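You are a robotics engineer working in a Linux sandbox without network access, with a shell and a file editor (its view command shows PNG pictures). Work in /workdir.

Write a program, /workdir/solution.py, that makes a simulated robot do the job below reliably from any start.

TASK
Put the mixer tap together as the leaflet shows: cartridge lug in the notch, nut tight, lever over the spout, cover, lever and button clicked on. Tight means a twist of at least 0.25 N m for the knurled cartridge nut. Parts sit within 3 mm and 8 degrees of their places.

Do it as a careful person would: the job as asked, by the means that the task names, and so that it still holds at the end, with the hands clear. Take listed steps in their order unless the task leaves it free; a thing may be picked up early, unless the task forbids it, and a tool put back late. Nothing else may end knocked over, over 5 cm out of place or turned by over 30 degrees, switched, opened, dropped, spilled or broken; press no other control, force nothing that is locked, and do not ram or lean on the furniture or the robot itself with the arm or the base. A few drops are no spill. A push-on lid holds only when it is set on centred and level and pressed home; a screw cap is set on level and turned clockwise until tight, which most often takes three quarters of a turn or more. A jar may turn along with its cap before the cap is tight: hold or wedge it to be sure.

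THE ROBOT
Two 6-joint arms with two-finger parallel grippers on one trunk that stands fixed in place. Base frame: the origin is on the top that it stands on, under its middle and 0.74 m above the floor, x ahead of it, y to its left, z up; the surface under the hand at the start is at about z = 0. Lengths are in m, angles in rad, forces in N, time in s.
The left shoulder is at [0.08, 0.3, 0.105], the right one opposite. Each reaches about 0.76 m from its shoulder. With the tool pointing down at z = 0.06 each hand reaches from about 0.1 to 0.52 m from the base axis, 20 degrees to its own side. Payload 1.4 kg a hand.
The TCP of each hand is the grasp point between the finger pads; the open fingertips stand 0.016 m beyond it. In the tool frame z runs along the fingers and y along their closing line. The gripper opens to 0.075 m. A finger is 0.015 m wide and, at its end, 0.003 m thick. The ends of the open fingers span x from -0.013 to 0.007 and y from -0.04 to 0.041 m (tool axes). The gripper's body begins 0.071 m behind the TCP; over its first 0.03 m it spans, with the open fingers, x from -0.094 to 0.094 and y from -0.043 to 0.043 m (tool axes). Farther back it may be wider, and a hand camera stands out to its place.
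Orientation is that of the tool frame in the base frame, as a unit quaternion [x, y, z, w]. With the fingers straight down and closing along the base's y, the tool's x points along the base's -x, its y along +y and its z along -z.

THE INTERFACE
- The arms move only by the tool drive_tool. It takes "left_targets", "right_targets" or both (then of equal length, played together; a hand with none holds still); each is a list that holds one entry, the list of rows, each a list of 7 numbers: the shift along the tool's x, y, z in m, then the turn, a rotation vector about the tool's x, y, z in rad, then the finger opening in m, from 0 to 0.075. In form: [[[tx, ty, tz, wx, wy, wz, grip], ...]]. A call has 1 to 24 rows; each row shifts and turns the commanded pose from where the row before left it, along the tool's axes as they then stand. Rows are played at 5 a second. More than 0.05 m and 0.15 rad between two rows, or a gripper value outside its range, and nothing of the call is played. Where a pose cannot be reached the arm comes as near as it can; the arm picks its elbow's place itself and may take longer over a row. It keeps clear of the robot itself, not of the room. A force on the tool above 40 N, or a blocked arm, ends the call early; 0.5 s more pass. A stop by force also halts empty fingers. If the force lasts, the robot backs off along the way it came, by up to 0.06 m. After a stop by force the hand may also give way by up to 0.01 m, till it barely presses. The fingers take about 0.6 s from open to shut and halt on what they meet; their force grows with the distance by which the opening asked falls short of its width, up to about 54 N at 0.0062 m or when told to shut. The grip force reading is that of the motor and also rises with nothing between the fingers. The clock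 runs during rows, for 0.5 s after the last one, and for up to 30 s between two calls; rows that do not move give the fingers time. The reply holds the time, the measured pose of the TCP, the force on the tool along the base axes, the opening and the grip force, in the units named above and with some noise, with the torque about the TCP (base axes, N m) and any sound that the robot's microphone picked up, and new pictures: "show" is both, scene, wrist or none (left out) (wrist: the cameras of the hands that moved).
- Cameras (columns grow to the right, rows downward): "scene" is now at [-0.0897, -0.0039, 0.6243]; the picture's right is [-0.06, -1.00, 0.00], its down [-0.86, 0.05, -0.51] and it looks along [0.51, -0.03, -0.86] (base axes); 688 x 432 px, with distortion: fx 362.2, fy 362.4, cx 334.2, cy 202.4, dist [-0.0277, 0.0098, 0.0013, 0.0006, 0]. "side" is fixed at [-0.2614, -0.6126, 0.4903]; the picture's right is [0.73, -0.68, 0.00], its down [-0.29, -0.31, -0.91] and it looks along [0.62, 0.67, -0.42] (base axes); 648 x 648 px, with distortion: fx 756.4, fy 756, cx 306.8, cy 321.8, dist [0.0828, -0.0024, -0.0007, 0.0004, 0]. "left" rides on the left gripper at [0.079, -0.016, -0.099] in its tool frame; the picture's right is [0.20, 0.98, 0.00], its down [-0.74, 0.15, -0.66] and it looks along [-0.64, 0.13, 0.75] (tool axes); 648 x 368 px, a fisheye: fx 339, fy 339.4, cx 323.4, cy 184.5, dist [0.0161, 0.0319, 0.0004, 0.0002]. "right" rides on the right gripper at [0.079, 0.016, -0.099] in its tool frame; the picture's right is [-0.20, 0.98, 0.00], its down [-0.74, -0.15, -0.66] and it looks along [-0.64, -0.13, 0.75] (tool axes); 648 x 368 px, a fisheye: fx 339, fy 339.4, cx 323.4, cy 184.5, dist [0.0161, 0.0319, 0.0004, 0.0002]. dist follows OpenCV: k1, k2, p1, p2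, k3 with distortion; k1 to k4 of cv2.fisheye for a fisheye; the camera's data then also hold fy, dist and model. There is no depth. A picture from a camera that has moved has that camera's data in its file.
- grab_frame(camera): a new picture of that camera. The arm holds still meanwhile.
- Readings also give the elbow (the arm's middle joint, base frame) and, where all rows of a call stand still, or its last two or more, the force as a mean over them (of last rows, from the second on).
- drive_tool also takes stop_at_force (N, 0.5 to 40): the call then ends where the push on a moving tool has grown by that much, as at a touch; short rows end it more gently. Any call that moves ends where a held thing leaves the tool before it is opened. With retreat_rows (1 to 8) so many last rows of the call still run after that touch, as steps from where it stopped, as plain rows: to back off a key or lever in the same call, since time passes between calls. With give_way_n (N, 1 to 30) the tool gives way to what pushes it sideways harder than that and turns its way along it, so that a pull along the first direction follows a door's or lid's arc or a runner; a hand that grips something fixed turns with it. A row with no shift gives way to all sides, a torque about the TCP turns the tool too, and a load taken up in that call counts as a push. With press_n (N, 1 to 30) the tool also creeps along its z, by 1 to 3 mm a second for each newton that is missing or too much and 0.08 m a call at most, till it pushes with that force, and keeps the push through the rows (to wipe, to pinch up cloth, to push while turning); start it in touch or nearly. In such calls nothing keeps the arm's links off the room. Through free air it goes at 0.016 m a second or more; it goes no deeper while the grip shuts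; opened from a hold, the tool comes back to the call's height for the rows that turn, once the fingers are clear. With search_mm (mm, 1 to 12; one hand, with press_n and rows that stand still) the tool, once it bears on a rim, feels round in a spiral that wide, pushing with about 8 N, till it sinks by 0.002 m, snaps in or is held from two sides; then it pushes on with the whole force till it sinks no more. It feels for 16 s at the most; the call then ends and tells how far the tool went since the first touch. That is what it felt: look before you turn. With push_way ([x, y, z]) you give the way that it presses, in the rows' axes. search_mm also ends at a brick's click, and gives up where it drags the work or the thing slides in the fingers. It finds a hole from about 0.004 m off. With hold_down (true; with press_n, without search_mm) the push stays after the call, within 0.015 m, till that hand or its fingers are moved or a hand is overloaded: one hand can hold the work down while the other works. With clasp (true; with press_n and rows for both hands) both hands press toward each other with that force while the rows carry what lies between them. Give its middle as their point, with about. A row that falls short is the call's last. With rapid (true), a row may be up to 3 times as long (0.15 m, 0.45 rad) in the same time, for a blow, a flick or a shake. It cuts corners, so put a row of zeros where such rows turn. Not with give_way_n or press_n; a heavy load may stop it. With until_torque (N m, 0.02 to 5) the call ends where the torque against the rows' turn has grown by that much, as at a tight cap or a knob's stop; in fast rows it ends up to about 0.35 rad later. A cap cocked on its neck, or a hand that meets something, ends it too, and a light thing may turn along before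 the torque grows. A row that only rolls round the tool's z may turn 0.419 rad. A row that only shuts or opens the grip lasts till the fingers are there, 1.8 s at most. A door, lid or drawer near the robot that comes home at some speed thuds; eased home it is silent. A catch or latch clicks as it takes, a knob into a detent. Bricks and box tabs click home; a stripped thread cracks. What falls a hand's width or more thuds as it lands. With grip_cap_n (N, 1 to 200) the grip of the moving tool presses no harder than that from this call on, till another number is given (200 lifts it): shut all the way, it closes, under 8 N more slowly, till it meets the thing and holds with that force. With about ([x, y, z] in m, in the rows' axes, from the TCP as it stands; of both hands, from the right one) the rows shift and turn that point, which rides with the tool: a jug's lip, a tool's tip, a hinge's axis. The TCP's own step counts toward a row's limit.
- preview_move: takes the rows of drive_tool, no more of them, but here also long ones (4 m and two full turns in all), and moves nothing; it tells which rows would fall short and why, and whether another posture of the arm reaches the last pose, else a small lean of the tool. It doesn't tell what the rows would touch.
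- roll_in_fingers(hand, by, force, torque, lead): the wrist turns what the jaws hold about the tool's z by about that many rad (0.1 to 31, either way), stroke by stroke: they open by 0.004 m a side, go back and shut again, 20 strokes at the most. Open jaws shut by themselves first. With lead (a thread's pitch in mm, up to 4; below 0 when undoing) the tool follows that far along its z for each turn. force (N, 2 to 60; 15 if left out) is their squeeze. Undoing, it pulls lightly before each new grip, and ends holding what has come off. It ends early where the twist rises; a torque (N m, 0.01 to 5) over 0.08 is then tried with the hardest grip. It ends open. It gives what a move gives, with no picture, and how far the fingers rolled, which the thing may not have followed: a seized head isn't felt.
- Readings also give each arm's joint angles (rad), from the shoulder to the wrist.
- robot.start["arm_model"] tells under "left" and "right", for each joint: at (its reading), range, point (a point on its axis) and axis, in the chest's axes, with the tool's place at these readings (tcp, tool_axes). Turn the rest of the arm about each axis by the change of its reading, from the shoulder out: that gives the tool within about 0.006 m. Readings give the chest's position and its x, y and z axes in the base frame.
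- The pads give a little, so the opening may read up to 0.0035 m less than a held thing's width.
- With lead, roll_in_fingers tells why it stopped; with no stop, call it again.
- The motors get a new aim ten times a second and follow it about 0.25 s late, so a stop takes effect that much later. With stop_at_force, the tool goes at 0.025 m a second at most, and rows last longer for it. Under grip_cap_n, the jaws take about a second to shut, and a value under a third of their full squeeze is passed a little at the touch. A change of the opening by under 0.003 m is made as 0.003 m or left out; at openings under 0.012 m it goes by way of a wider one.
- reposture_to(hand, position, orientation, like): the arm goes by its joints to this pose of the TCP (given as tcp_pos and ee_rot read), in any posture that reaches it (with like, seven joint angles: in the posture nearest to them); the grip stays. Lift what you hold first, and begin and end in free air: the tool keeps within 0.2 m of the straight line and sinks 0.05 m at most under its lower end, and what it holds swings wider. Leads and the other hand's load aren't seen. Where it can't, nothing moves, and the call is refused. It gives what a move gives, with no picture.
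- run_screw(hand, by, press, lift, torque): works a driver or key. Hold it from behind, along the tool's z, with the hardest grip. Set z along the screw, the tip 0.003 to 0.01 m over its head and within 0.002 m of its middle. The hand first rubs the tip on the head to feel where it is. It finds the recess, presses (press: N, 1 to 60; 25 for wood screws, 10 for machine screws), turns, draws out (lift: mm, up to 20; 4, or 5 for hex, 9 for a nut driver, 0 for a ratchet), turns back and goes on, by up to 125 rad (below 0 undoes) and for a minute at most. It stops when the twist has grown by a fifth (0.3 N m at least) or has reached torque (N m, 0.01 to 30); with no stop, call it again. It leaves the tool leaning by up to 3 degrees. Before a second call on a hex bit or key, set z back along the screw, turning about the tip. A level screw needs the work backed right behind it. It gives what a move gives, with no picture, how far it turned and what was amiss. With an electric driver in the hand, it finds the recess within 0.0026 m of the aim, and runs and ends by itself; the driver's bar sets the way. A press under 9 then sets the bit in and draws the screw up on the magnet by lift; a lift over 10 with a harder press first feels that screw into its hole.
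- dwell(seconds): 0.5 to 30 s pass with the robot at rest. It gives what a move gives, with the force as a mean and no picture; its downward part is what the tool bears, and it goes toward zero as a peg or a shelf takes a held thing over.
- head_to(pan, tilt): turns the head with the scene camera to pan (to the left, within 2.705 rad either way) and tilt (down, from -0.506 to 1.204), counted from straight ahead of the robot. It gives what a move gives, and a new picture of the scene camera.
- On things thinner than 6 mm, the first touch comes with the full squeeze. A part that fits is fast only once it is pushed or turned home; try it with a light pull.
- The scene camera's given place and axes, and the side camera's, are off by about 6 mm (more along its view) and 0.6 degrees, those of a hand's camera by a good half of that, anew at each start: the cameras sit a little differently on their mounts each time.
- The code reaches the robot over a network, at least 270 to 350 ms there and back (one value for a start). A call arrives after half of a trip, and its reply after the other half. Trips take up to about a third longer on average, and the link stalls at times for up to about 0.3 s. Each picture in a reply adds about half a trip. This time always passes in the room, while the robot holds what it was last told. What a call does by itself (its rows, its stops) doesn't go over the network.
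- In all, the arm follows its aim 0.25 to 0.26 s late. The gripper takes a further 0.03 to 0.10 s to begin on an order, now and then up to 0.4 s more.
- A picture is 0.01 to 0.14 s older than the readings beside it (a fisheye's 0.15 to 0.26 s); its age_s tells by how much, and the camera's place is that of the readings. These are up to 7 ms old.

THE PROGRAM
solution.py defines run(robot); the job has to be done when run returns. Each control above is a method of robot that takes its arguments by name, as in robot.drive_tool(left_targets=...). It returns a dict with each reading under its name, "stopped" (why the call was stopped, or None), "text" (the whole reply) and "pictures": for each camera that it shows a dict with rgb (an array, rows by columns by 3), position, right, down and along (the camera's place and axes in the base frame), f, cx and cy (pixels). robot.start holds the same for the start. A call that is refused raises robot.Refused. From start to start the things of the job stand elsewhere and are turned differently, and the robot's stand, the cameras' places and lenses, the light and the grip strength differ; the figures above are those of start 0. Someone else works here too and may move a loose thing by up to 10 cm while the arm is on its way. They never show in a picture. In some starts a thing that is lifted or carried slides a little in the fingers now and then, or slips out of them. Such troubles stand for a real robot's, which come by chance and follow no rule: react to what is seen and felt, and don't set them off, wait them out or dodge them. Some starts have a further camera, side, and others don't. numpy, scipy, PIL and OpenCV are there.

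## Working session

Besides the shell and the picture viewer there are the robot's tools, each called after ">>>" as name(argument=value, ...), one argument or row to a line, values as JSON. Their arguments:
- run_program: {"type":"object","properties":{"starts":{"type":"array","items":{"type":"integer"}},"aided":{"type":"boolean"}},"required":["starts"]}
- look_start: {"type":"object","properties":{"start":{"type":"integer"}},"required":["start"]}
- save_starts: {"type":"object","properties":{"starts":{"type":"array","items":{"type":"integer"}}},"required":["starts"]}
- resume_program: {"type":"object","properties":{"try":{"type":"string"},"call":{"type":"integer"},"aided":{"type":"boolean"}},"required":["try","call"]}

Start 0 reads:
time_s: 0.0
left_tcp_pos: [0.3983, 0.2932, 0.113]
left_ee_rot: [-0.004, 1.0, -0.008, -0.004]
left_wrist_force: [0.3, 0.2, 0.3]
left_ft_torque: [-0.01, 0.0, -0.01]
left_gripper_width: 0.075
left_grasp_force: 0.1
left_joint angles: [0.009, 0.44, 0.0, 1.337, 1.374, 1.555, 0.019]
left_elbow: [0.1921, 0.2989, 0.3439]
right_tcp_pos: [0.3993, -0.2937, 0.1214]
right_ee_rot: [0.003, 1.0, 0.007, -0.008]
right_wrist_force: [-0.3, 0.3, 0.0]
right_ft_torque: [0.01, -0.03, -0.02]
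right_gripper_width: 0.075
right_grasp_force: 0.1
right_joint angles: [0.009, 0.452, 0.0, 1.285, 1.419, 1.555, 0.016]
right_elbow: [0.1951, -0.2992, 0.3419]
chest position: [-0.0001, 0.0001, 0.1049]
chest axes: [[1.0, 0.0, 0.0], [0.0, 1.0, 0.0], [0.0, 0.0, 1.0]]
head pan, tilt: [-0.056, 1.037]
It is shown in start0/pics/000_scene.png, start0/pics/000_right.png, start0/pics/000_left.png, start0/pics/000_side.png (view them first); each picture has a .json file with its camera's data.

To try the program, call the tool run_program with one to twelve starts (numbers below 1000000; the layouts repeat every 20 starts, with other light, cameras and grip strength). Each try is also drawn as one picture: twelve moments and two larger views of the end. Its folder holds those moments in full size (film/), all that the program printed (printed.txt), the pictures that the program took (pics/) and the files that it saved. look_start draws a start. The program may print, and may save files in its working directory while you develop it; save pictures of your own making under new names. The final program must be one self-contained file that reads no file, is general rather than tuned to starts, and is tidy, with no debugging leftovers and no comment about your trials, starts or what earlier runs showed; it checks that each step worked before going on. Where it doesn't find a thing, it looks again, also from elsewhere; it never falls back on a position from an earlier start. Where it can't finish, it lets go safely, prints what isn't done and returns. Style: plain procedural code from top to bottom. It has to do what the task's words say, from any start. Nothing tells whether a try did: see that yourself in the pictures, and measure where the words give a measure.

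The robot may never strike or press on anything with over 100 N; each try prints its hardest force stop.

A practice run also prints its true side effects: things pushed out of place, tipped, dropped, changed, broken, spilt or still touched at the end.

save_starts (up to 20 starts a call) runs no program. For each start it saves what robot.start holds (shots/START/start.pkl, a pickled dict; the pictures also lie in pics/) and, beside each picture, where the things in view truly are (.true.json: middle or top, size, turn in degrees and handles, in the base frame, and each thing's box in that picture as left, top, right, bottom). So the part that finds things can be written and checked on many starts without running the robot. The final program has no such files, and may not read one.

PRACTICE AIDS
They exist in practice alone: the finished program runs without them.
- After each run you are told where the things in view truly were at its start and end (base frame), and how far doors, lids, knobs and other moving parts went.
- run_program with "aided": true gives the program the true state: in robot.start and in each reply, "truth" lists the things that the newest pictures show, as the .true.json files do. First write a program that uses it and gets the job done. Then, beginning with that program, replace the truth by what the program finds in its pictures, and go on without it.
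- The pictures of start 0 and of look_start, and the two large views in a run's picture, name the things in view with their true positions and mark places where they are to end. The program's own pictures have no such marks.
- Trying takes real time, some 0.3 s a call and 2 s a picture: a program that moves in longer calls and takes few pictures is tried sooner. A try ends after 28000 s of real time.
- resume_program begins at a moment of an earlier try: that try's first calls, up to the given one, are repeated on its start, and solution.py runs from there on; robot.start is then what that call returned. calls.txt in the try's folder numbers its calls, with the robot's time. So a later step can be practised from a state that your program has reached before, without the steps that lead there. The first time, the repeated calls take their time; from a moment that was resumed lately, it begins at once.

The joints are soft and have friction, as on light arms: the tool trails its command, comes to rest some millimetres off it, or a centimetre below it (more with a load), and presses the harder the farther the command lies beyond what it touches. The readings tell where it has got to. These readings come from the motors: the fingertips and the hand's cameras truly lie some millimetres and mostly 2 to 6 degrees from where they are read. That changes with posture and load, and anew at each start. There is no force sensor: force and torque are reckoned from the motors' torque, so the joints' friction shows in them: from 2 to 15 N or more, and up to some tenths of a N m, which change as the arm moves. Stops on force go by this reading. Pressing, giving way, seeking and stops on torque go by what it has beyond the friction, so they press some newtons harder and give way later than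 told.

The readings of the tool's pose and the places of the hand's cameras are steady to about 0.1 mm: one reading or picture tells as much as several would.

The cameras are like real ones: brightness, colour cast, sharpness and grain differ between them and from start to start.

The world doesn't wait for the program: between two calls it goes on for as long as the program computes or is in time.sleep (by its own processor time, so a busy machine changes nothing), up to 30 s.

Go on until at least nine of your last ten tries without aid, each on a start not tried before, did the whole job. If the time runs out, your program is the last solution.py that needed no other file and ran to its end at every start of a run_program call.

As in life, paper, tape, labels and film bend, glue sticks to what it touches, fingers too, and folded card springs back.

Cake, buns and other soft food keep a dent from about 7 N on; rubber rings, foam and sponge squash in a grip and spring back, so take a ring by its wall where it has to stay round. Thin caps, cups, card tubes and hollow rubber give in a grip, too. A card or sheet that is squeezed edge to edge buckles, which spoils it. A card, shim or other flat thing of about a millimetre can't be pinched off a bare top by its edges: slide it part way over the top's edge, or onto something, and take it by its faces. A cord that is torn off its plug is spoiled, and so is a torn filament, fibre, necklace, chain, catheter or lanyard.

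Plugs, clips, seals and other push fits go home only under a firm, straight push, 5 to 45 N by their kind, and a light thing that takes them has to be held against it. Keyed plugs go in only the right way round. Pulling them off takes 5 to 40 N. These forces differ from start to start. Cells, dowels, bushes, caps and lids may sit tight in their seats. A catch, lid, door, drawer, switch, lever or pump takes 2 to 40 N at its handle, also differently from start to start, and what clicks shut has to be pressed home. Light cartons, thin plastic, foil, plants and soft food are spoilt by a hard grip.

```bash
cd /workdir; ls -laR . | head -50; cat start0/pics/*.json; nproc; free -g; python3 -c "import cv2, scipy, numpy; print(cv2.__version__, scipy.__version__, numpy.__version__)"; pip list 2>/dev/null
```

```text
.:
total 16
drwxr-xr-x  4 agent agent 4096 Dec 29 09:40 .
drwxr-xr-x 22 root  root  4096 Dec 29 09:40 ..
drwxr-xr-x  2 agent agent 4096 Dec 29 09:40 pics
drwxr-xr-x  3 agent agent 4096 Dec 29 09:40 start0

./pics:
total 8
drwxr-xr-x 2 agent agent 4096 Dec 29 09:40 .
drwxr-xr-x 4 agent agent 4096 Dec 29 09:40 ..

./start0:
total 12
drwxr-xr-x 3 agent agent 4096 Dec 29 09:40 .
drwxr-xr-x 4 agent agent 4096 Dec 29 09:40 ..
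drwxr-xr-x 2 agent agent 4096 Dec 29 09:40 pics

./start0/pics:
total 1740
drwxr-xr-x 2 agent agent   4096 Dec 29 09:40 .
drwxr-xr-x 3 agent agent   4096 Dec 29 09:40 ..
-rw-r--r-- 1 agent agent    271 Jan  1  1970 000_left.json
-rw-r--r-- 1 agent agent 324415 Jan  1  1970 000_left.png
-rw-r--r-- 1 agent agent    273 Jan  1  1970 000_right.json
-rw-r--r-- 1 agent agent 329732 Jan  1  1970 000_right.png
-rw-r--r-- 1 agent agent    277 Jan  1  1970 000_scene.json
-rw-r--r-- 1 agent agent 450170 Jan  1  1970 000_scene.png
-rw-r--r-- 1 agent agent    278 Jan  1  1970 000_side.json
-rw-r--r-- 1 agent agent 645888 Jan  1  1970 000_side.png
{"position": [0.3209, 0.2783, 0.213], "right": [-0.2113, 0.9773, -0.012], "down": [0.744, 0.1689, 0.6465], "along": [0.6338, 0.1277, -0.7628], "f": 339.0, "cx": 323.4, "cy": 184.5, "fy": 339.4, "dist": [0.0161, 0.0319, 0.0004, 0.0002], "model": "fisheye", "age_s": 0.213}{"position": [0.3206, -0.2783, 0.222], "right": [0.2109, 0.9775, 0.0125], "down": [0.7479, -0.1696, 0.6418], "along": [0.6294, -0.126, -0.7668], "f": 339.0, "cx": 323.4, "cy": 184.5, "fy": 339.4, "dist": [0.0161, 0.0319, 0.0004, 0.0002], "model": "fisheye", "age_s": 0.208}{"position": [-0.0897, -0.0039, 0.6243], "right": [-0.055, -0.9985, 0.0], "down": [-0.8592, 0.0473, -0.5094], "along": [0.5086, -0.028, -0.8605], "f": 362.2, "cx": 334.2, "cy": 202.4, "fy": 362.4, "dist": [-0.0277, 0.0098, 0.0013, 0.0006, 0], "model": "radial", "age_s": 0.047}{"position": [-0.2614, -0.6126, 0.4903], "right": [0.7336, -0.6795, 0.0], "down": [-0.2853, -0.308, -0.9076], "along": [0.6167, 0.6658, -0.4199], "f": 756.4, "cx": 306.8, "cy": 321.8, "fy": 756.0, "dist": [0.0828, -0.0024, -0.0007, 0.0004, 0], "model": "radial", "age_s": 0.067}2
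               total        used        free      shared  buff/cache   available
Mem:               3           0           3           0           0           3
Swap:              0           0           0
4.12.0 1.16.1 2.3.5
```

View /workdir/start0/pics/000_scene.png

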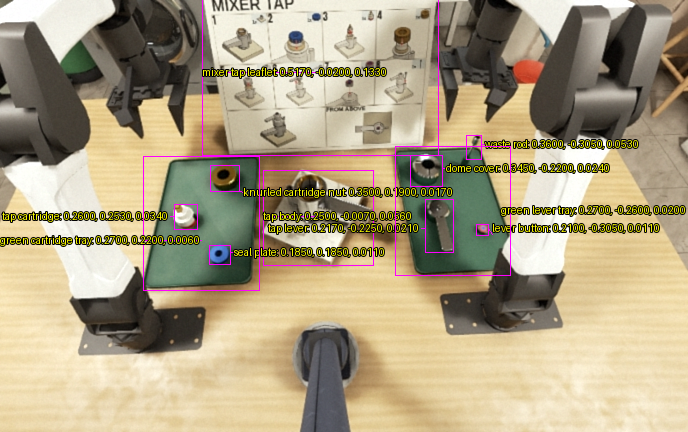

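View /workdir/start0/pics/000_right.png

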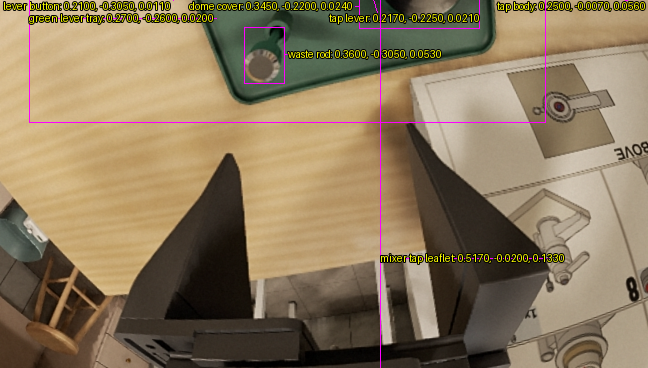

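View /workdir/start0/pics/000_left.png

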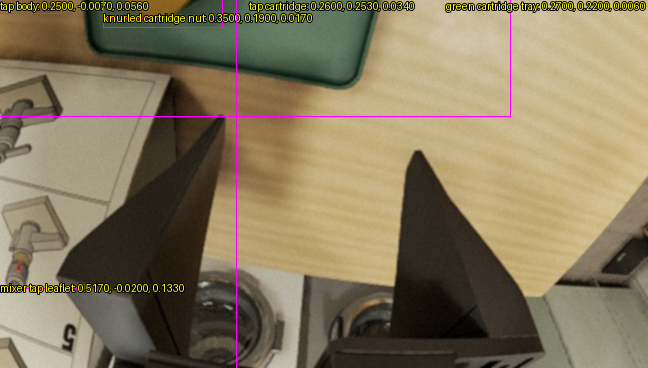

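View /workdir/start0/pics/000_side.png

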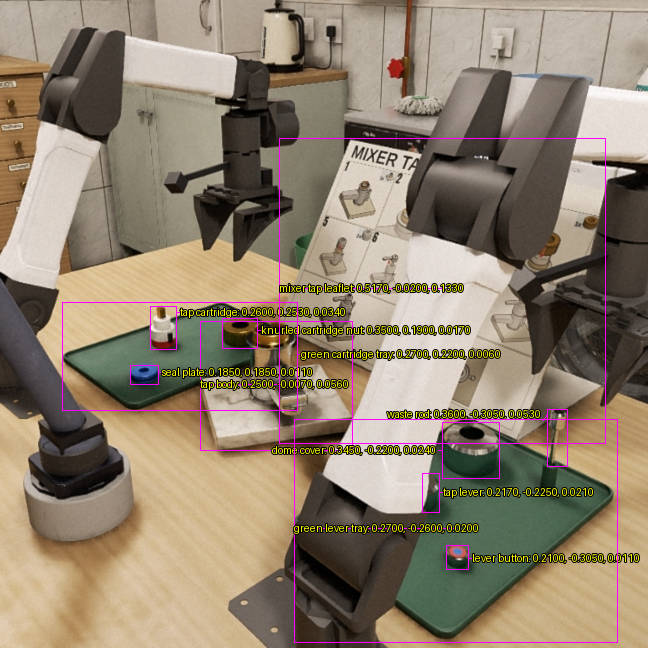

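>>> save_starts(
  starts=[0,1,2,3,4,5,6,7,8,9,10,11,12,13,14,15,16,17,18,19],
)

```text
shots/0: start.pkl, pics/000_scene.true.json, pics/000_right.true.json, pics/000_left.true.json, pics/000_side.true.json
shots/1: start.pkl, pics/000_scene.true.json, pics/000_right.true.json, pics/000_left.true.json, pics/000_side.true.json
shots/2: start.pkl, pics/000_scene.true.json, pics/000_right.true.json, pics/000_left.true.json, pics/000_side.true.json
shots/3: start.pkl, pics/000_scene.true.json, pics/000_right.true.json, pics/000_left.true.json, pics/000_side.true.json
shots/4: start.pkl, pics/000_scene.true.json, pics/000_right.true.json, pics/000_left.true.json, pics/000_side.true.json
shots/5: start.pkl, pics/000_scene.true.json, pics/000_right.true.json, pics/000_left.true.json, pics/000_side.true.json
shots/6: start.pkl, pics/000_scene.true.json, pics/000_right.true.json, pics/000_left.true.json, pics/000_side.true.json
shots/7: start.pkl, pics/000_scene.true.json, pics/000_right.true.json, pics/000_left.true.json, pics/000_side.true.json
shots/8: start.pkl, pics/000_scene.true.json, pics/000_right.true.json, pics/000_left.true.json, pics/000_side.true.json
shots/9: start.pkl, pics/000_scene.true.json, pics/000_right.true.json, pics/000_left.true.json, pics/000_side.true.json
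shots/10: start.pkl, pics/000_scene.true.json, pics/000_right.true.json, pics/000_left.true.json, pics/000_side.true.json
shots/11: start.pkl, pics/000_scene.true.json, pics/000_right.true.json, pics/000_left.true.json, pics/000_side.true.json
shots/12: start.pkl, pics/000_scene.true.json, pics/000_right.true.json, pics/000_left.true.json, pics/000_side.true.json
shots/13: start.pkl, pics/000_scene.true.json, pics/000_right.true.json, pics/000_left.true.json, pics/000_side.true.json
shots/14: start.pkl, pics/000_scene.true.json, pics/000_right.true.json, pics/000_left.true.json, pics/000_side.true.json
shots/15: start.pkl, pics/000_scene.true.json, pics/000_right.true.json, pics/000_left.true.json, pics/000_side.true.json
shots/16: start.pkl, pics/000_scene.true.json, pics/000_right.true.json, pics/000_left.true.json, pics/000_side.true.json
shots/17: start.pkl, pics/000_scene.true.json, pics/000_right.true.json, pics/000_left.true.json, pics/000_side.true.json
shots/18: start.pkl, pics/000_scene.true.json, pics/000_right.true.json, pics/000_left.true.json, pics/000_side.true.json
shots/19: start.pkl, pics/000_scene.true.json, pics/000_right.true.json, pics/000_left.true.json, pics/000_side.true.json
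```

>>> look_start(
  start=1,
)

```text
time_s: 0.0
left_tcp_pos: [0.3977, 0.2925, 0.1064]
left_ee_rot: [-0.002, 1.0, -0.009, -0.005]
left_wrist_force: [-0.6, -0.5, 0.0]
left_ft_torque: [-0.02, 0.01, 0.02]
left_gripper_width: 0.075
left_grasp_force: 0.1
left_joint angles: [0.012, 0.438, 0.0, 1.365, 1.349, 1.553, 0.014]
left_elbow: [0.1921, 0.298, 0.344]
right_tcp_pos: [0.3976, -0.2943, 0.1209]
right_ee_rot: [-0.009, 1.0, 0.008, -0.011]
right_wrist_force: [0.4, 0.1, 0.1]
right_ft_torque: [0.01, -0.02, 0.02]
right_gripper_width: 0.075
right_grasp_force: 0.1
right_joint angles: [0.01, 0.454, 0.0, 1.288, 1.424, 1.555, -0.007]
right_elbow: [0.196, -0.2993, 0.3419]
chest position: [-0.0002, 0.0001, 0.1051]
chest axes: [[1.0, 0.0, 0.0], [0.0, 1.0, 0.0], [0.0, 0.0, 1.0]]
head pan, tilt: [0.129, 1.077]
pictures: runs/002_start1/pics/000_scene.png, runs/002_start1/pics/000_right.png, runs/002_start1/pics/000_left.png, runs/002_start1/pics/000_side.png
```

```bash
cd /workdir; ls shots/0 shots/0/pics; cat shots/0/pics/000_scene.true.json; echo; python3 -c "
import pickle
d=pickle.load(open('shots/0/start.pkl','rb'))
for k,v in d.items():
    if k=='pictures':
        for c,p in v.items(): print(c,{a:(b if a!='rgb' else b.shape) for a,b in p.items()})
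    else: print(k,repr(v))
"; ls shots/*/pics/*side.png | wc -l
```

```text
shots/0:
pics
start.pkl

shots/0/pics:
000_left.json
000_left.png
000_left.true.json
000_right.json
000_right.png
000_right.true.json
000_scene.json
000_scene.png
000_scene.true.json
000_side.json
000_side.png
000_side.true.json
{"time_s": 0.0, "things": [{"name": "tap body", "centre": [0.25, -0.007, 0.056], "size": [0.16, 0.179, 0.112], "yaw": -28.0, "tilt": 0, "foot_top_z": [0.0, 0.112], "box": [263, 170, 373, 265]}, {"name": "seal plate", "centre": [0.185, 0.185, 0.011], "size": [0.034, 0.034, 0.012], "yaw": -90.0, "tilt": 0, "foot_top_z": [0.005, 0.017], "box": [209, 245, 230, 264]}, {"name": "tap cartridge", "centre": [0.26, 0.253, 0.034], "size": [0.035, 0.038, 0.058], "yaw": -180.0, "tilt": 0, "foot_top_z": [0.005, 0.063], "box": [174, 204, 197, 229]}, {"name": "waste rod", "centre": [0.36, -0.305, 0.053], "size": [0.014, 0.014, 0.096], "yaw": -90.0, "tilt": 0, "foot_top_z": [0.005, 0.101], "box": [466, 135, 481, 159]}, {"name": "knurled cartridge nut", "centre": [0.35, 0.19, 0.017], "size": [0.05, 0.05, 0.024], "yaw": -90.0, "tilt": 0, "foot_top_z": [0.005, 0.029], "box": [210, 165, 239, 191]}, {"name": "dome cover", "centre": [0.345, -0.22, 0.024], "size": [0.056, 0.056, 0.037], "yaw": -90.0, "tilt": 0, "foot_top_z": [0.005, 0.042], "box": [410, 155, 442, 186]}, {"name": "tap lever", "centre": [0.217, -0.225, 0.021], "size": [0.042, 0.107, 0.031], "yaw": -90.0, "tilt": 0, "foot_top_z": [0.005, 0.036], "box": [425, 199, 453, 252]}, {"name": "lever button", "centre": [0.21, -0.305, 0.011], "size": [0.019, 0.019, 0.011], "yaw": -90.0, "tilt": 0, "foot_top_z": [0.005, 0.016], "box": [476, 224, 488, 235]}, {"name": "green lever tray", "centre": [0.27, -0.26, 0.02], "size": [0.19, 0.28, 0.04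], "yaw": -90.0, "tilt": 0, "foot_top_z": [0.0, 0.04], "box": [395, 146, 510, 275]}, {"name": "green cartridge tray", "centre": [0.27, 0.22, 0.006], "size": [0.19, 0.28, 0.011], "yaw": -90.0, "tilt": 0, "foot_top_z": [0.0, 0.011], "box": [143, 156, 259, 290]}, {"name": "mixer tap leaflet", "centre": [0.517, -0.02, 0.133], "size": [0.42, 0.193, 0.265], "yaw": -90.0, "tilt": 0, "foot_top_z": [0.0, 0.265], "box": [202, -10, 438, 155]}]}
stopped None
text 'time_s: 0.0\nleft_tcp_pos: [0.3983, 0.2932, 0.113]\nleft_ee_rot: [-0.004, 1.0, -0.008, -0.004]\nleft_wrist_force: [0.3, 0.2, 0.3]\nleft_ft_torque: [-0.01, 0.0, -0.01]\nleft_gripper_width: 0.075\nleft_grasp_force: 0.1\nleft_joint angles: [0.009, 0.44, 0.0, 1.337, 1.374, 1.555, 0.019]\nleft_elbow: [0.1921, 0.2989, 0.3439]\nright_tcp_pos: [0.3993, -0.2937, 0.1214]\nright_ee_rot: [0.003, 1.0, 0.007, -0.008]\nright_wrist_force: [-0.3, 0.3, 0.0]\nright_ft_torque: [0.01, -0.03, -0.02]\nright_gripper_width: 0.075\nright_grasp_force: 0.1\nright_joint angles: [0.009, 0.452, 0.0, 1.285, 1.419, 1.555, 0.016]\nright_elbow: [0.1951, -0.2992, 0.3419]\nchest position: [-0.0001, 0.0001, 0.1049]\nchest axes: [[1.0, 0.0, 0.0], [0.0, 1.0, 0.0], [0.0, 0.0, 1.0]]\nhead pan, tilt: [-0.056, 1.037]'
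time_s 0.0
left_tcp_pos [0.3983, 0.2932, 0.113]
left_ee_rot [-0.004, 1.0, -0.008, -0.004]
left_wrist_force [0.3, 0.2, 0.3]
left_ft_torque [-0.01, 0.0, -0.01]
left_gripper_width 0.075
left_grasp_force 0.1
left_joint angles [0.009, 0.44, 0.0, 1.337, 1.374, 1.555, 0.019]
left_elbow [0.1921, 0.2989, 0.3439]
right_tcp_pos [0.3993, -0.2937, 0.1214]
right_ee_rot [0.003, 1.0, 0.007, -0.008]
right_wrist_force [-0.3, 0.3, 0.0]
right_ft_torque [0.01, -0.03, -0.02]
right_gripper_width 0.075
right_grasp_force 0.1
right_joint angles [0.009, 0.452, 0.0, 1.285, 1.419, 1.555, 0.016]
right_elbow [0.1951, -0.2992, 0.3419]
chest position [-0.0001, 0.0001, 0.1049]
chest axes [[1.0, 0.0, 0.0], [0.0, 1.0, 0.0], [0.0, 0.0, 1.0]]
head pan, tilt [-0.056, 1.037]
scene {'position': array([-0.0897, -0.0039,  0.6243]), 'right': array([-0.055 , -0.9985,  0.    ]), 'down': array([-0.8592,  0.0473, -0.5094]), 'along': array([ 0.5086, -0.028 , -0.8605]), 'f': 362.2, 'cx': 334.2, 'cy': 202.4, 'fy': 362.4, 'dist': array([-0.0277,  0.0098,  0.0013,  0.0006,  0.    ]), 'model': 'radial', 'age_s': 0.047, 'rgb': (432, 688, 3)}
right {'position': array([ 0.3206, -0.2783,  0.222 ]), 'right': array([0.2109, 0.9775, 0.0125]), 'down': array([ 0.7479, -0.1696,  0.6418]), 'along': array([ 0.6294, -0.126 , -0.7668]), 'f': 339.0, 'cx': 323.4, 'cy': 184.5, 'fy': 339.4, 'dist': array([0.0161, 0.0319, 0.0004, 0.0002]), 'model': 'fisheye', 'age_s': 0.208, 'rgb': (368, 648, 3)}
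left {'position': array([0.3209, 0.2783, 0.213 ]), 'right': array([-0.2113,  0.9773, -0.012 ]), 'down': array([0.744 , 0.1689, 0.6465]), 'along': array([ 0.6338,  0.1277, -0.7628]), 'f': 339.0, 'cx': 323.4, 'cy': 184.5, 'fy': 339.4, 'dist': array([0.0161, 0.0319, 0.0004, 0.0002]), 'model': 'fisheye', 'age_s': 0.213, 'rgb': (368, 648, 3)}
side {'position': array([-0.2614, -0.6126,  0.4903]), 'right': array([ 0.7336, -0.6795,  0.    ]), 'down': array([-0.2853, -0.308 , -0.9076]), 'along': array([ 0.6167,  0.6658, -0.4199]), 'f': 756.4, 'cx': 306.8, 'cy': 321.8, 'fy': 756.0, 'dist': array([ 0.0828, -0.0024, -0.0007,  0.0004,  0.    ]), 'model': 'radial', 'age_s': 0.067, 'rgb': (648, 648, 3)}
arm_model {'left': {'at': [0.00942, 0.43965, 0.0, 1.33675, 1.37427, 1.55491, 0.0185], 'range': [[-2.58309, 3.01942], [-1.53589, 2.05949], [0.0, 0.0], [0.03491, 3.05433], [-1.53589, 1.53589], [0.03491, 3.10669], [-2.05949, 2.05949]], 'point': [[0.06, 0.3, -0.0409], [0.08, 0.2998, 0.0], [0.08, 0.2998, 0.0], [0.1923, 0.2987, 0.2389], [0.4444, 0.2964, 0.2477], [0.4833, 0.296, 0.1733], [0.4434, 0.2958, 0.1384]], 'axis': [[0.0, 0.0, -1.0], [0.0094, 1.0, 0.0], [0.0, 0.0, 0.0], [0.0094, 1.0, 0.0], [0.0094, 1.0, 0.0], [0.9999, -0.0094, -0.0091], [0.0092, 0.0159, 0.9998]], 'slides': [False, False, False, False, False, False, False], 'tcp': [0.3982, 0.2934, 0.0078], 'tool_axes': [[-0.9999, -0.0091, 0.0094], [-0.0093, 0.9998, -0.0158], [-0.0092, -0.0159, -0.9998]]}, 'right': {'at': [0.00908, 0.45256, 0.0, 1.28456, 1.4193, 1.55579, 0.01641], 'range': [[-2.58309, 3.01942], [-1.53589, 2.05949], [0.0, 0.0], [0.03491, 3.05433], [-1.53589, 1.53589], [0.03491, 3.10669], [-2.05949, 2.05949]], 'point': [[0.06, -0.3, -0.0409], [0.08, -0.2998, 0.0], [0.08, -0.2998, 0.0], [0.1954, -0.2987, 0.2375], [0.447, -0.2964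, 0.2561], [0.4854, -0.2961, 0.1815], [0.4454, -0.296, 0.1468]], 'axis': [[0.0, 0.0, 1.0], [-0.0091, 1.0, 0.0], [0.0, 0.0, 0.0], [-0.0091, 1.0, 0.0], [-0.0091, 1.0, 0.0], [-0.9999, -0.0091, 0.0148], [-0.0149, 0.0148, -0.9998]], 'slides': [False, False, False, False, False, False, False], 'tcp': [0.3994, -0.2937, 0.0165], 'tool_axes': [[-0.9999, 0.0074, 0.015], [0.0076, 0.9999, 0.0147], [-0.0149, 0.0148, -0.9998]]}}
20
```

View /workdir/runs/002_start1/pics/000_scene.png

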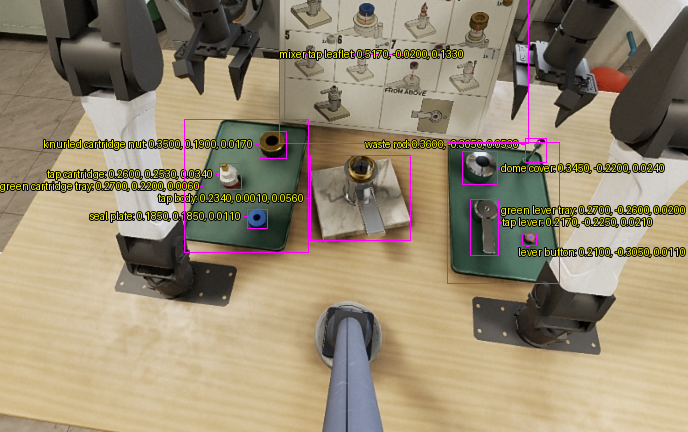

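```bash
cd /workdir; python3 -c "
import json,pickle
for s in range(20):
    t=json.load(open(f'shots/{s}/pics/000_scene.true.json'))['things']
    d=pickle.load(open(f'shots/{s}/start.pkl','rb'))
    print(s, list(d['pictures']), d['head pan, tilt'], d['pictures']['scene']['rgb'].shape, d['pictures']['scene']['f'],d['pictures']['left']['rgb'].shape, d['pictures']['left']['f'])
    print('   ',' | '.join(f\"{x['name'][:12]} {x['centre']} {x['yaw']}\" for x in t))
    print('   ',' | '.join(f\"{x['size']}\" for x in t))
"
python3 -c "
import cv2,numpy as np
ims=[cv2.imread(f'shots/{s}/pics/000_scene.png') for s in range(20)]
ims=[cv2.resize(i,(516,324),interpolation=cv2.INTER_AREA) for i in ims]
cv2.imwrite('pics/m.png',np.vstack([np.hstack(ims[i*4:i*4+4]) for i in range(5)]))
"
```

```text
0 ['scene', 'right', 'left', 'side'] [-0.056, 1.037] (432, 688, 3) 362.2 (368, 648, 3) 339.0
    tap body [0.25, -0.007, 0.056] -28.0 | seal plate [0.185, 0.185, 0.011] -90.0 | tap cartridg [0.26, 0.253, 0.034] -180.0 | waste rod [0.36, -0.305, 0.053] -90.0 | knurled cart [0.35, 0.19, 0.017] -90.0 | dome cover [0.345, -0.22, 0.024] -90.0 | tap lever [0.217, -0.225, 0.021] -90.0 | lever button [0.21, -0.305, 0.011] -90.0 | green lever  [0.27, -0.26, 0.02] -90.0 | green cartri [0.27, 0.22, 0.006] -90.0 | mixer tap le [0.517, -0.02, 0.133] -90.0
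    [0.16, 0.179, 0.112] | [0.034, 0.034, 0.012] | [0.035, 0.038, 0.058] | [0.014, 0.014, 0.096] | [0.05, 0.05, 0.024] | [0.056, 0.056, 0.037] | [0.042, 0.107, 0.031] | [0.019, 0.019, 0.011] | [0.19, 0.28, 0.04] | [0.19, 0.28, 0.011] | [0.42, 0.193, 0.265]
1 ['scene', 'right', 'left', 'side'] [0.129, 1.077] (432, 688, 3) 368.7 (368, 648, 3) 339.0
    tap body [0.234, 0.001, 0.056] -71.0 | seal plate [0.185, 0.185, 0.011] -90.0 | tap cartridg [0.26, 0.253, 0.034] -180.0 | waste rod [0.36, -0.305, 0.053] -90.0 | knurled cart [0.35, 0.19, 0.017] -90.0 | dome cover [0.345, -0.22, 0.024] -90.0 | tap lever [0.217, -0.225, 0.021] -90.0 | lever button [0.21, -0.305, 0.011] -90.0 | green lever  [0.27, -0.26, 0.02] -90.0 | green cartri [0.27, 0.22, 0.006] -90.0 | mixer tap le [0.517, -0.02, 0.133] -90.0
    [0.16, 0.179, 0.112] | [0.034, 0.034, 0.012] | [0.035, 0.038, 0.058] | [0.014, 0.014, 0.096] | [0.05, 0.05, 0.024] | [0.056, 0.056, 0.037] | [0.042, 0.107, 0.031] | [0.019, 0.019, 0.011] | [0.19, 0.28, 0.04] | [0.19, 0.28, 0.011] | [0.42, 0.193, 0.265]
2 ['scene', 'right', 'left', 'side'] [-0.166, 1.0] (432, 688, 3) 358.1 (368, 648, 3) 339.0
    tap body [0.286, -0.004, 0.056] -74.0 | seal plate [0.235, 0.185, 0.011] -90.0 | tap cartridg [0.31, 0.253, 0.034] -180.0 | waste rod [0.41, -0.305, 0.053] -90.0 | knurled cart [0.4, 0.19, 0.017] -90.0 | dome cover [0.395, -0.22, 0.024] -90.0 | tap lever [0.267, -0.225, 0.021] -90.0 | lever button [0.26, -0.305, 0.011] -90.0 | green lever  [0.32, -0.26, 0.02] -90.0 | green cartri [0.32, 0.22, 0.006] -90.0 | mixer tap le [0.572, -0.006, 0.133] -90.0 | blue bulb tr [0.52, -0.524, -0.184] -90.0
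    [0.16, 0.179, 0.112] | [0.034, 0.034, 0.012] | [0.035, 0.038, 0.058] | [0.014, 0.014, 0.096] | [0.05, 0.05, 0.024] | [0.056, 0.056, 0.037] | [0.042, 0.107, 0.031] | [0.019, 0.019, 0.011] | [0.19, 0.28, 0.04] | [0.19, 0.28, 0.011] | [0.42, 0.193, 0.265] | [0.19, 0.28, 0.021]
3 ['scene', 'right', 'left', 'side'] [0.056, 0.949] (432, 688, 3) 315.0 (368, 648, 3) 339.0
    tap body [0.27, -0.02, 0.056] 105.0 | seal plate [0.185, 0.185, 0.011] -90.0 | tap cartridg [0.26, 0.253, 0.034] -180.0 | waste rod [0.36, -0.305, 0.053] -90.0 | knurled cart [0.35, 0.19, 0.017] -90.0 | dome cover [0.345, -0.22, 0.024] -90.0 | tap lever [0.217, -0.225, 0.021] -90.0 | lever button [0.21, -0.305, 0.011] -90.0 | green lever  [0.27, -0.26, 0.02] -90.0 | green cartri [0.27, 0.22, 0.006] -90.0 | mixer tap le [0.517, -0.02, 0.133] -90.0
    [0.16, 0.179, 0.112] | [0.034, 0.034, 0.012] | [0.035, 0.038, 0.058] | [0.014, 0.014, 0.096] | [0.05, 0.05, 0.024] | [0.056, 0.056, 0.037] | [0.042, 0.107, 0.031] | [0.019, 0.019, 0.011] | [0.19, 0.28, 0.04] | [0.19, 0.28, 0.011] | [0.42, 0.193, 0.265]
4 ['scene', 'right', 'left', 'side'] [0.045, 0.915] (432, 688, 3) 315.8 (368, 648, 3) 339.0
    tap body [0.381, -0.04, 0.056] -99.0 | seal plate [0.282, 0.188, 0.011] -89.0 | tap cartridg [0.356, 0.258, 0.034] -179.0 | waste rod [0.46, -0.305, 0.053] -90.0 | knurled cart [0.447, 0.195, 0.017] -89.0 | dome cover [0.445, -0.22, 0.024] -90.0 | tap lever [0.317, -0.225, 0.021] -90.0 | lever button [0.31, -0.305, 0.011] -90.0 | green lever  [0.37, -0.26, 0.02] -90.0 | green cartri [0.367, 0.224, 0.006] -89.0 | mixer tap le [0.617, -0.02, 0.133] -90.0
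    [0.16, 0.179, 0.112] | [0.034, 0.034, 0.012] | [0.035, 0.038, 0.058] | [0.014, 0.014, 0.096] | [0.05, 0.05, 0.024] | [0.056, 0.056, 0.037] | [0.042, 0.107, 0.031] | [0.019, 0.019, 0.011] | [0.19, 0.28, 0.04] | [0.19, 0.28, 0.011] | [0.42, 0.193, 0.265]
5 ['scene', 'right', 'left', 'side'] [-0.194, 1.065] (432, 688, 3) 325.3 (368, 648, 3) 339.0
    tap body [0.376, -0.026, 0.056] 59.0 | seal plate [0.285, 0.185, 0.011] -90.0 | tap cartridg [0.36, 0.253, 0.034] -180.0 | waste rod [0.46, -0.305, 0.053] -90.0 | knurled cart [0.45, 0.19, 0.017] -90.0 | dome cover [0.445, -0.22, 0.024] -90.0 | tap lever [0.317, -0.225, 0.021] -90.0 | lever button [0.31, -0.305, 0.011] -90.0 | green lever  [0.37, -0.26, 0.02] -90.0 | green cartri [0.37, 0.22, 0.006] -90.0 | mixer tap le [0.617, -0.02, 0.133] -90.0
    [0.16, 0.179, 0.112] | [0.034, 0.034, 0.012] | [0.035, 0.038, 0.058] | [0.014, 0.014, 0.096] | [0.05, 0.05, 0.024] | [0.056, 0.056, 0.037] | [0.042, 0.107, 0.031] | [0.019, 0.019, 0.011] | [0.19, 0.28, 0.04] | [0.19, 0.28, 0.011] | [0.42, 0.193, 0.265]
6 ['scene', 'right', 'left', 'side'] [-0.003, 0.993] (432, 688, 3) 368.5 (368, 648, 3) 339.0
    tap body [0.249, 0.032, 0.056] 156.0 | seal plate [0.185, 0.235, 0.011] -90.0 | tap cartridg [0.26, 0.303, 0.034] -180.0 | waste rod [0.36, -0.255, 0.053] -90.0 | knurled cart [0.35, 0.24, 0.017] -90.0 | dome cover [0.345, -0.17, 0.024] -90.0 | tap lever [0.217, -0.175, 0.021] -90.0 | lever button [0.21, -0.255, 0.011] -90.0 | green cartri [0.27, 0.27, 0.006] -90.0 | green lever  [0.27, -0.21, 0.02] -90.0 | mixer tap le [0.52, 0.018, 0.133] -90.0
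    [0.16, 0.179, 0.112] | [0.034, 0.034, 0.012] | [0.035, 0.038, 0.058] | [0.014, 0.014, 0.096] | [0.05, 0.05, 0.024] | [0.056, 0.056, 0.037] | [0.042, 0.107, 0.031] | [0.019, 0.019, 0.011] | [0.19, 0.28, 0.011] | [0.19, 0.28, 0.04] | [0.42, 0.193, 0.265]
7 ['scene', 'right', 'left', 'side'] [-0.108, 0.955] (432, 688, 3) 372.4 (368, 648, 3) 339.0
    tap body [0.408, -0.129, 0.056] -180.0 | seal plate [0.285, 0.085, 0.011] -90.0 | tap cartridg [0.36, 0.153, 0.034] -180.0 | waste rod [0.46, -0.405, 0.053] -90.0 | knurled cart [0.45, 0.09, 0.017] -90.0 | dome cover [0.445, -0.32, 0.024] -90.0 | tap lever [0.317, -0.325, 0.021] -90.0 | lever button [0.31, -0.405, 0.011] -90.0 | green lever  [0.37, -0.36, 0.02] -90.0 | green cartri [0.37, 0.12, 0.006] -90.0 | mixer tap le [0.62, -0.128, 0.133] -89.0
    [0.16, 0.179, 0.112] | [0.034, 0.034, 0.012] | [0.035, 0.038, 0.058] | [0.014, 0.014, 0.096] | [0.05, 0.05, 0.024] | [0.056, 0.056, 0.037] | [0.042, 0.107, 0.031] | [0.019, 0.019, 0.011] | [0.19, 0.28, 0.04] | [0.19, 0.28, 0.011] | [0.42, 0.193, 0.265]
8 ['scene', 'right', 'left', 'side'] [0.042, 1.037] (432, 688, 3) 385.9 (368, 648, 3) 339.0
    tap body [0.249, 0.041, 0.056] -98.0 | seal plate [0.185, 0.235, 0.011] -90.0 | tap cartridg [0.26, 0.303, 0.034] -180.0 | waste rod [0.36, -0.255, 0.053] -90.0 | knurled cart [0.35, 0.24, 0.017] -90.0 | dome cover [0.345, -0.17, 0.024] -90.0 | tap lever [0.217, -0.175, 0.021] -90.0 | lever button [0.21, -0.255, 0.011] -90.0 | green cartri [0.27, 0.27, 0.006] -90.0 | green lever  [0.27, -0.21, 0.02] -90.0 | mixer tap le [0.517, 0.03, 0.133] -90.0 | blue sleeve  [0.47, 0.534, -0.189] -90.0 | fluted sleev [0.382, 0.579, -0.177] -90.0 | fluted sleev [0.47, 0.579, -0.177] -90.0 | fluted sleev [0.558, 0.579, -0.177] -90.0
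    [0.16, 0.179, 0.112] | [0.034, 0.034, 0.012] | [0.035, 0.038, 0.058] | [0.014, 0.014, 0.096] | [0.05, 0.05, 0.024] | [0.056, 0.056, 0.037] | [0.042, 0.107, 0.031] | [0.019, 0.019, 0.011] | [0.19, 0.28, 0.011] | [0.19, 0.28, 0.04] | [0.42, 0.193, 0.265] | [0.19, 0.28, 0.011] | [0.038, 0.038, 0.026] | [0.038, 0.038, 0.026] | [0.038, 0.038, 0.026]
9 ['scene', 'right', 'left', 'side'] [-0.021, 1.042] (432, 688, 3) 387.1 (368, 648, 3) 339.0
    tap body [0.236, -0.025, 0.056] -157.0 | seal plate [0.185, 0.185, 0.011] -90.0 | tap cartridg [0.26, 0.253, 0.034] -180.0 | waste rod [0.36, -0.305, 0.053] -90.0 | knurled cart [0.35, 0.19, 0.017] -90.0 | dome cover [0.345, -0.22, 0.024] -90.0 | tap lever [0.217, -0.225, 0.021] -90.0 | lever button [0.21, -0.305, 0.011] -90.0 | green lever  [0.27, -0.26, 0.02] -90.0 | green cartri [0.27, 0.22, 0.006] -90.0 | mixer tap le [0.517, -0.02, 0.133] -90.0
    [0.16, 0.179, 0.112] | [0.034, 0.034, 0.012] | [0.035, 0.038, 0.058] | [0.014, 0.014, 0.096] | [0.05, 0.05, 0.024] | [0.056, 0.056, 0.037] | [0.042, 0.107, 0.031] | [0.019, 0.019, 0.011] | [0.19, 0.28, 0.04] | [0.19, 0.28, 0.011] | [0.42, 0.193, 0.265]
10 ['scene', 'right', 'left', 'side'] [-0.157, 1.012] (432, 688, 3) 302.3 (368, 648, 3) 339.0
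    tap body [0.391, -0.037, 0.056] 104.0 | seal plate [0.285, 0.185, 0.011] -90.0 | tap cartridg [0.36, 0.253, 0.034] -180.0 | waste rod [0.46, -0.305, 0.053] -90.0 | knurled cart [0.45, 0.19, 0.017] -90.0 | dome cover [0.445, -0.22, 0.024] -90.0 | tap lever [0.317, -0.225, 0.021] -90.0 | lever button [0.31, -0.305, 0.011] -90.0 | green lever  [0.37, -0.26, 0.02] -90.0 | green cartri [0.37, 0.22, 0.006] -90.0 | mixer tap le [0.617, -0.02, 0.133] -90.0 | fluted sleev [0.482, 0.529, -0.177] -90.0 | blue sleeve  [0.57, 0.484, -0.189] -90.0
    [0.16, 0.179, 0.112] | [0.034, 0.034, 0.012] | [0.035, 0.038, 0.058] | [0.014, 0.014, 0.096] | [0.05, 0.05, 0.024] | [0.056, 0.056, 0.037] | [0.042, 0.107, 0.031] | [0.019, 0.019, 0.011] | [0.19, 0.28, 0.04] | [0.19, 0.28, 0.011] | [0.42, 0.193, 0.265] | [0.038, 0.038, 0.026] | [0.19, 0.28, 0.011]
11 ['scene', 'right', 'left', 'side'] [-0.052, 0.946] (432, 688, 3) 280.8 (368, 648, 3) 339.0
    tap body [0.266, -0.013, 0.056] -50.0 | seal plate [0.185, 0.185, 0.011] -90.0 | tap cartridg [0.26, 0.253, 0.034] -180.0 | waste rod [0.36, -0.305, 0.053] -90.0 | knurled cart [0.35, 0.19, 0.017] -90.0 | dome cover [0.345, -0.22, 0.024] -90.0 | tap lever [0.217, -0.225, 0.021] -90.0 | lever button [0.21, -0.305, 0.011] -90.0 | green lever  [0.27, -0.26, 0.02] -90.0 | green cartri [0.27, 0.22, 0.006] -90.0 | mixer tap le [0.517, -0.02, 0.133] -90.0
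    [0.16, 0.179, 0.112] | [0.034, 0.034, 0.012] | [0.035, 0.038, 0.058] | [0.014, 0.014, 0.096] | [0.05, 0.05, 0.024] | [0.056, 0.056, 0.037] | [0.042, 0.107, 0.031] | [0.019, 0.019, 0.011] | [0.19, 0.28, 0.04] | [0.19, 0.28, 0.011] | [0.42, 0.193, 0.265]
12 ['scene', 'right', 'left', 'side'] [-0.154, 0.883] (432, 688, 3) 319.1 (368, 648, 3) 339.0
    tap body [0.287, -0.015, 0.056] 166.0 | seal plate [0.185, 0.185, 0.011] -90.0 | tap cartridg [0.26, 0.253, 0.034] -180.0 | waste rod [0.36, -0.305, 0.053] -90.0 | knurled cart [0.35, 0.19, 0.017] -90.0 | dome cover [0.345, -0.22, 0.024] -90.0 | tap lever [0.217, -0.225, 0.021] -90.0 | lever button [0.21, -0.305, 0.011] -90.0 | green lever  [0.27, -0.26, 0.02] -90.0 | green cartri [0.27, 0.22, 0.006] -90.0 | mixer tap le [0.517, -0.02, 0.133] -90.0 | globe bulb [0.382, -0.564, -0.15] -90.0 | globe bulb [0.47, -0.564, -0.15] -90.0 | blue bulb tr [0.47, -0.524, -0.184] -90.0 | globe bulb [0.558, -0.564, -0.15] -90.0
    [0.16, 0.179, 0.112] | [0.034, 0.034, 0.012] | [0.035, 0.038, 0.058] | [0.014, 0.014, 0.096] | [0.05, 0.05, 0.024] | [0.056, 0.056, 0.037] | [0.042, 0.107, 0.031] | [0.019, 0.019, 0.011] | [0.19, 0.28, 0.04] | [0.19, 0.28, 0.011] | [0.42, 0.193, 0.265] | [0.045, 0.045, 0.08] | [0.045, 0.045, 0.08] | [0.19, 0.28, 0.021] | [0.045, 0.045, 0.08]
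13 ['scene', 'right', 'left', 'side'] [-0.042, 0.768] (432, 688, 3) 385.4 (368, 648, 3) 339.0
    tap body [0.368, 0.007, 0.056] -90.0 | seal plate [0.285, 0.185, 0.011] -90.0 | tap cartridg [0.36, 0.253, 0.034] -180.0 | waste rod [0.46, -0.305, 0.053] -90.0 | knurled cart [0.45, 0.19, 0.017] -90.0 | dome cover [0.445, -0.22, 0.024] -90.0 | tap lever [0.317, -0.225, 0.021] -90.0 | lever button [0.31, -0.305, 0.011] -90.0 | green lever  [0.37, -0.26, 0.02] -90.0 | green cartri [0.37, 0.22, 0.006] -90.0 | mixer tap le [0.617, -0.02, 0.133] -90.0
    [0.16, 0.179, 0.112] | [0.034, 0.034, 0.012] | [0.035, 0.038, 0.058] | [0.014, 0.014, 0.096] | [0.05, 0.05, 0.024] | [0.056, 0.056, 0.037] | [0.042, 0.107, 0.031] | [0.019, 0.019, 0.011] | [0.19, 0.28, 0.04] | [0.19, 0.28, 0.011] | [0.42, 0.193, 0.265]
14 ['scene', 'right', 'left', 'side'] [-0.007, 1.143] (432, 688, 3) 322.6 (368, 648, 3) 339.0
    tap body [0.256, -0.029, 0.056] -115.0 | seal plate [0.181, 0.186, 0.011] -90.0 | tap cartridg [0.256, 0.254, 0.034] 180.0 | waste rod [0.36, -0.305, 0.053] -90.0 | knurled cart [0.346, 0.191, 0.017] -90.0 | dome cover [0.345, -0.22, 0.024] -90.0 | tap lever [0.217, -0.225, 0.021] -90.0 | lever button [0.21, -0.305, 0.011] -90.0 | green lever  [0.27, -0.26, 0.02] -90.0 | green cartri [0.266, 0.221, 0.006] -90.0 | mixer tap le [0.517, -0.02, 0.133] -90.0
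    [0.16, 0.179, 0.112] | [0.034, 0.034, 0.012] | [0.035, 0.038, 0.058] | [0.014, 0.014, 0.096] | [0.05, 0.05, 0.024] | [0.056, 0.056, 0.037] | [0.042, 0.107, 0.031] | [0.019, 0.019, 0.011] | [0.19, 0.28, 0.04] | [0.19, 0.28, 0.011] | [0.42, 0.193, 0.265]
15 ['scene', 'right', 'left', 'side'] [0.023, 0.977] (432, 688, 3) 335.3 (368, 648, 3) 339.0
    tap body [0.3, -0.039, 0.056] -79.0 | seal plate [0.185, 0.185, 0.011] -90.0 | tap cartridg [0.26, 0.253, 0.034] -180.0 | waste rod [0.36, -0.305, 0.053] -90.0 | knurled cart [0.35, 0.19, 0.017] -90.0 | dome cover [0.345, -0.22, 0.024] -90.0 | tap lever [0.217, -0.225, 0.021] -90.0 | lever button [0.21, -0.305, 0.011] -90.0 | green lever  [0.27, -0.26, 0.02] -90.0 | green cartri [0.27, 0.22, 0.006] -90.0 | mixer tap le [0.517, -0.02, 0.133] -90.0
    [0.16, 0.179, 0.112] | [0.034, 0.034, 0.012] | [0.035, 0.038, 0.058] | [0.014, 0.014, 0.096] | [0.05, 0.05, 0.024] | [0.056, 0.056, 0.037] | [0.042, 0.107, 0.031] | [0.019, 0.019, 0.011] | [0.19, 0.28, 0.04] | [0.19, 0.28, 0.011] | [0.42, 0.193, 0.265]
16 ['scene', 'right', 'left', 'side'] [-0.274, 1.152] (432, 688, 3) 288.5 (368, 648, 3) 339.0
    tap body [0.26, -0.147, 0.056] -80.0 | seal plate [0.185, 0.085, 0.011] -90.0 | tap cartridg [0.26, 0.153, 0.034] -180.0 | waste rod [0.36, -0.405, 0.053] -90.0 | knurled cart [0.35, 0.09, 0.017] -90.0 | dome cover [0.345, -0.32, 0.024] -90.0 | tap lever [0.217, -0.325, 0.021] -90.0 | lever button [0.21, -0.405, 0.011] -90.0 | green lever  [0.27, -0.36, 0.02] -90.0 | mixer tap le [0.517, -0.12, 0.133] -90.0 | green cartri [0.27, 0.12, 0.006] -90.0
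    [0.16, 0.179, 0.112] | [0.034, 0.034, 0.012] | [0.035, 0.038, 0.058] | [0.014, 0.014, 0.096] | [0.05, 0.05, 0.024] | [0.056, 0.056, 0.037] | [0.042, 0.107, 0.031] | [0.019, 0.019, 0.011] | [0.19, 0.28, 0.04] | [0.42, 0.193, 0.265] | [0.19, 0.28, 0.011]
17 ['scene', 'right', 'left', 'side'] [-0.372, 0.85] (432, 688, 3) 330.9 (368, 648, 3) 339.0
    tap body [0.314, -0.034, 0.056] -97.0 | seal plate [0.235, 0.135, 0.011] -90.0 | tap cartridg [0.31, 0.203, 0.034] -180.0 | waste rod [0.41, -0.355, 0.053] -90.0 | knurled cart [0.4, 0.14, 0.017] -90.0 | dome cover [0.395, -0.27, 0.024] -90.0 | tap lever [0.267, -0.275, 0.021] -90.0 | lever button [0.26, -0.355, 0.011] -90.0 | green lever  [0.32, -0.31, 0.02] -90.0 | green cartri [0.32, 0.17, 0.006] -90.0 | mixer tap le [0.567, -0.07, 0.133] -90.0
    [0.16, 0.179, 0.112] | [0.034, 0.034, 0.012] | [0.035, 0.038, 0.058] | [0.014, 0.014, 0.096] | [0.05, 0.05, 0.024] | [0.056, 0.056, 0.037] | [0.042, 0.107, 0.031] | [0.019, 0.019, 0.011] | [0.19, 0.28, 0.04] | [0.19, 0.28, 0.011] | [0.42, 0.193, 0.265]
18 ['scene', 'right', 'left', 'side'] [-0.353, 1.196] (432, 688, 3) 283.3 (368, 648, 3) 339.0
    tap body [0.242, -0.019, 0.056] -60.0 | seal plate [0.185, 0.185, 0.011] -90.0 | tap cartridg [0.26, 0.253, 0.034] -180.0 | waste rod [0.36, -0.305, 0.053] -90.0 | knurled cart [0.35, 0.19, 0.017] -90.0 | dome cover [0.345, -0.22, 0.024] -90.0 | tap lever [0.217, -0.225, 0.021] -90.0 | lever button [0.21, -0.305, 0.011] -90.0 | green lever  [0.27, -0.26, 0.02] -90.0 | green cartri [0.27, 0.22, 0.006] -90.0 | mixer tap le [0.517, -0.02, 0.133] -90.0
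    [0.16, 0.179, 0.112] | [0.034, 0.034, 0.012] | [0.035, 0.038, 0.058] | [0.014, 0.014, 0.096] | [0.05, 0.05, 0.024] | [0.056, 0.056, 0.037] | [0.042, 0.107, 0.031] | [0.019, 0.019, 0.011] | [0.19, 0.28, 0.04] | [0.19, 0.28, 0.011] | [0.42, 0.193, 0.265]
19 ['scene', 'right', 'left', 'side'] [0.209, 0.932] (432, 688, 3) 311.3 (368, 648, 3) 339.0
    tap body [0.356, -0.025, 0.056] 16.0 | seal plate [0.285, 0.185, 0.011] -90.0 | tap cartridg [0.36, 0.253, 0.034] -180.0 | waste rod [0.46, -0.305, 0.053] -90.0 | knurled cart [0.45, 0.19, 0.017] -90.0 | dome cover [0.445, -0.22, 0.024] -90.0 | tap lever [0.317, -0.225, 0.021] -90.0 | lever button [0.31, -0.305, 0.011] -90.0 | green lever  [0.37, -0.26, 0.02] -90.0 | green cartri [0.37, 0.22, 0.006] -90.0 | mixer tap le [0.622, -0.032, 0.133] -90.0
    [0.16, 0.179, 0.112] | [0.034, 0.034, 0.012] | [0.035, 0.038, 0.058] | [0.014, 0.014, 0.096] | [0.05, 0.05, 0.024] | [0.056, 0.056, 0.037] | [0.042, 0.107, 0.031] | [0.019, 0.019, 0.011] | [0.19, 0.28, 0.04] | [0.19, 0.28, 0.011] | [0.42, 0.193, 0.265]
```

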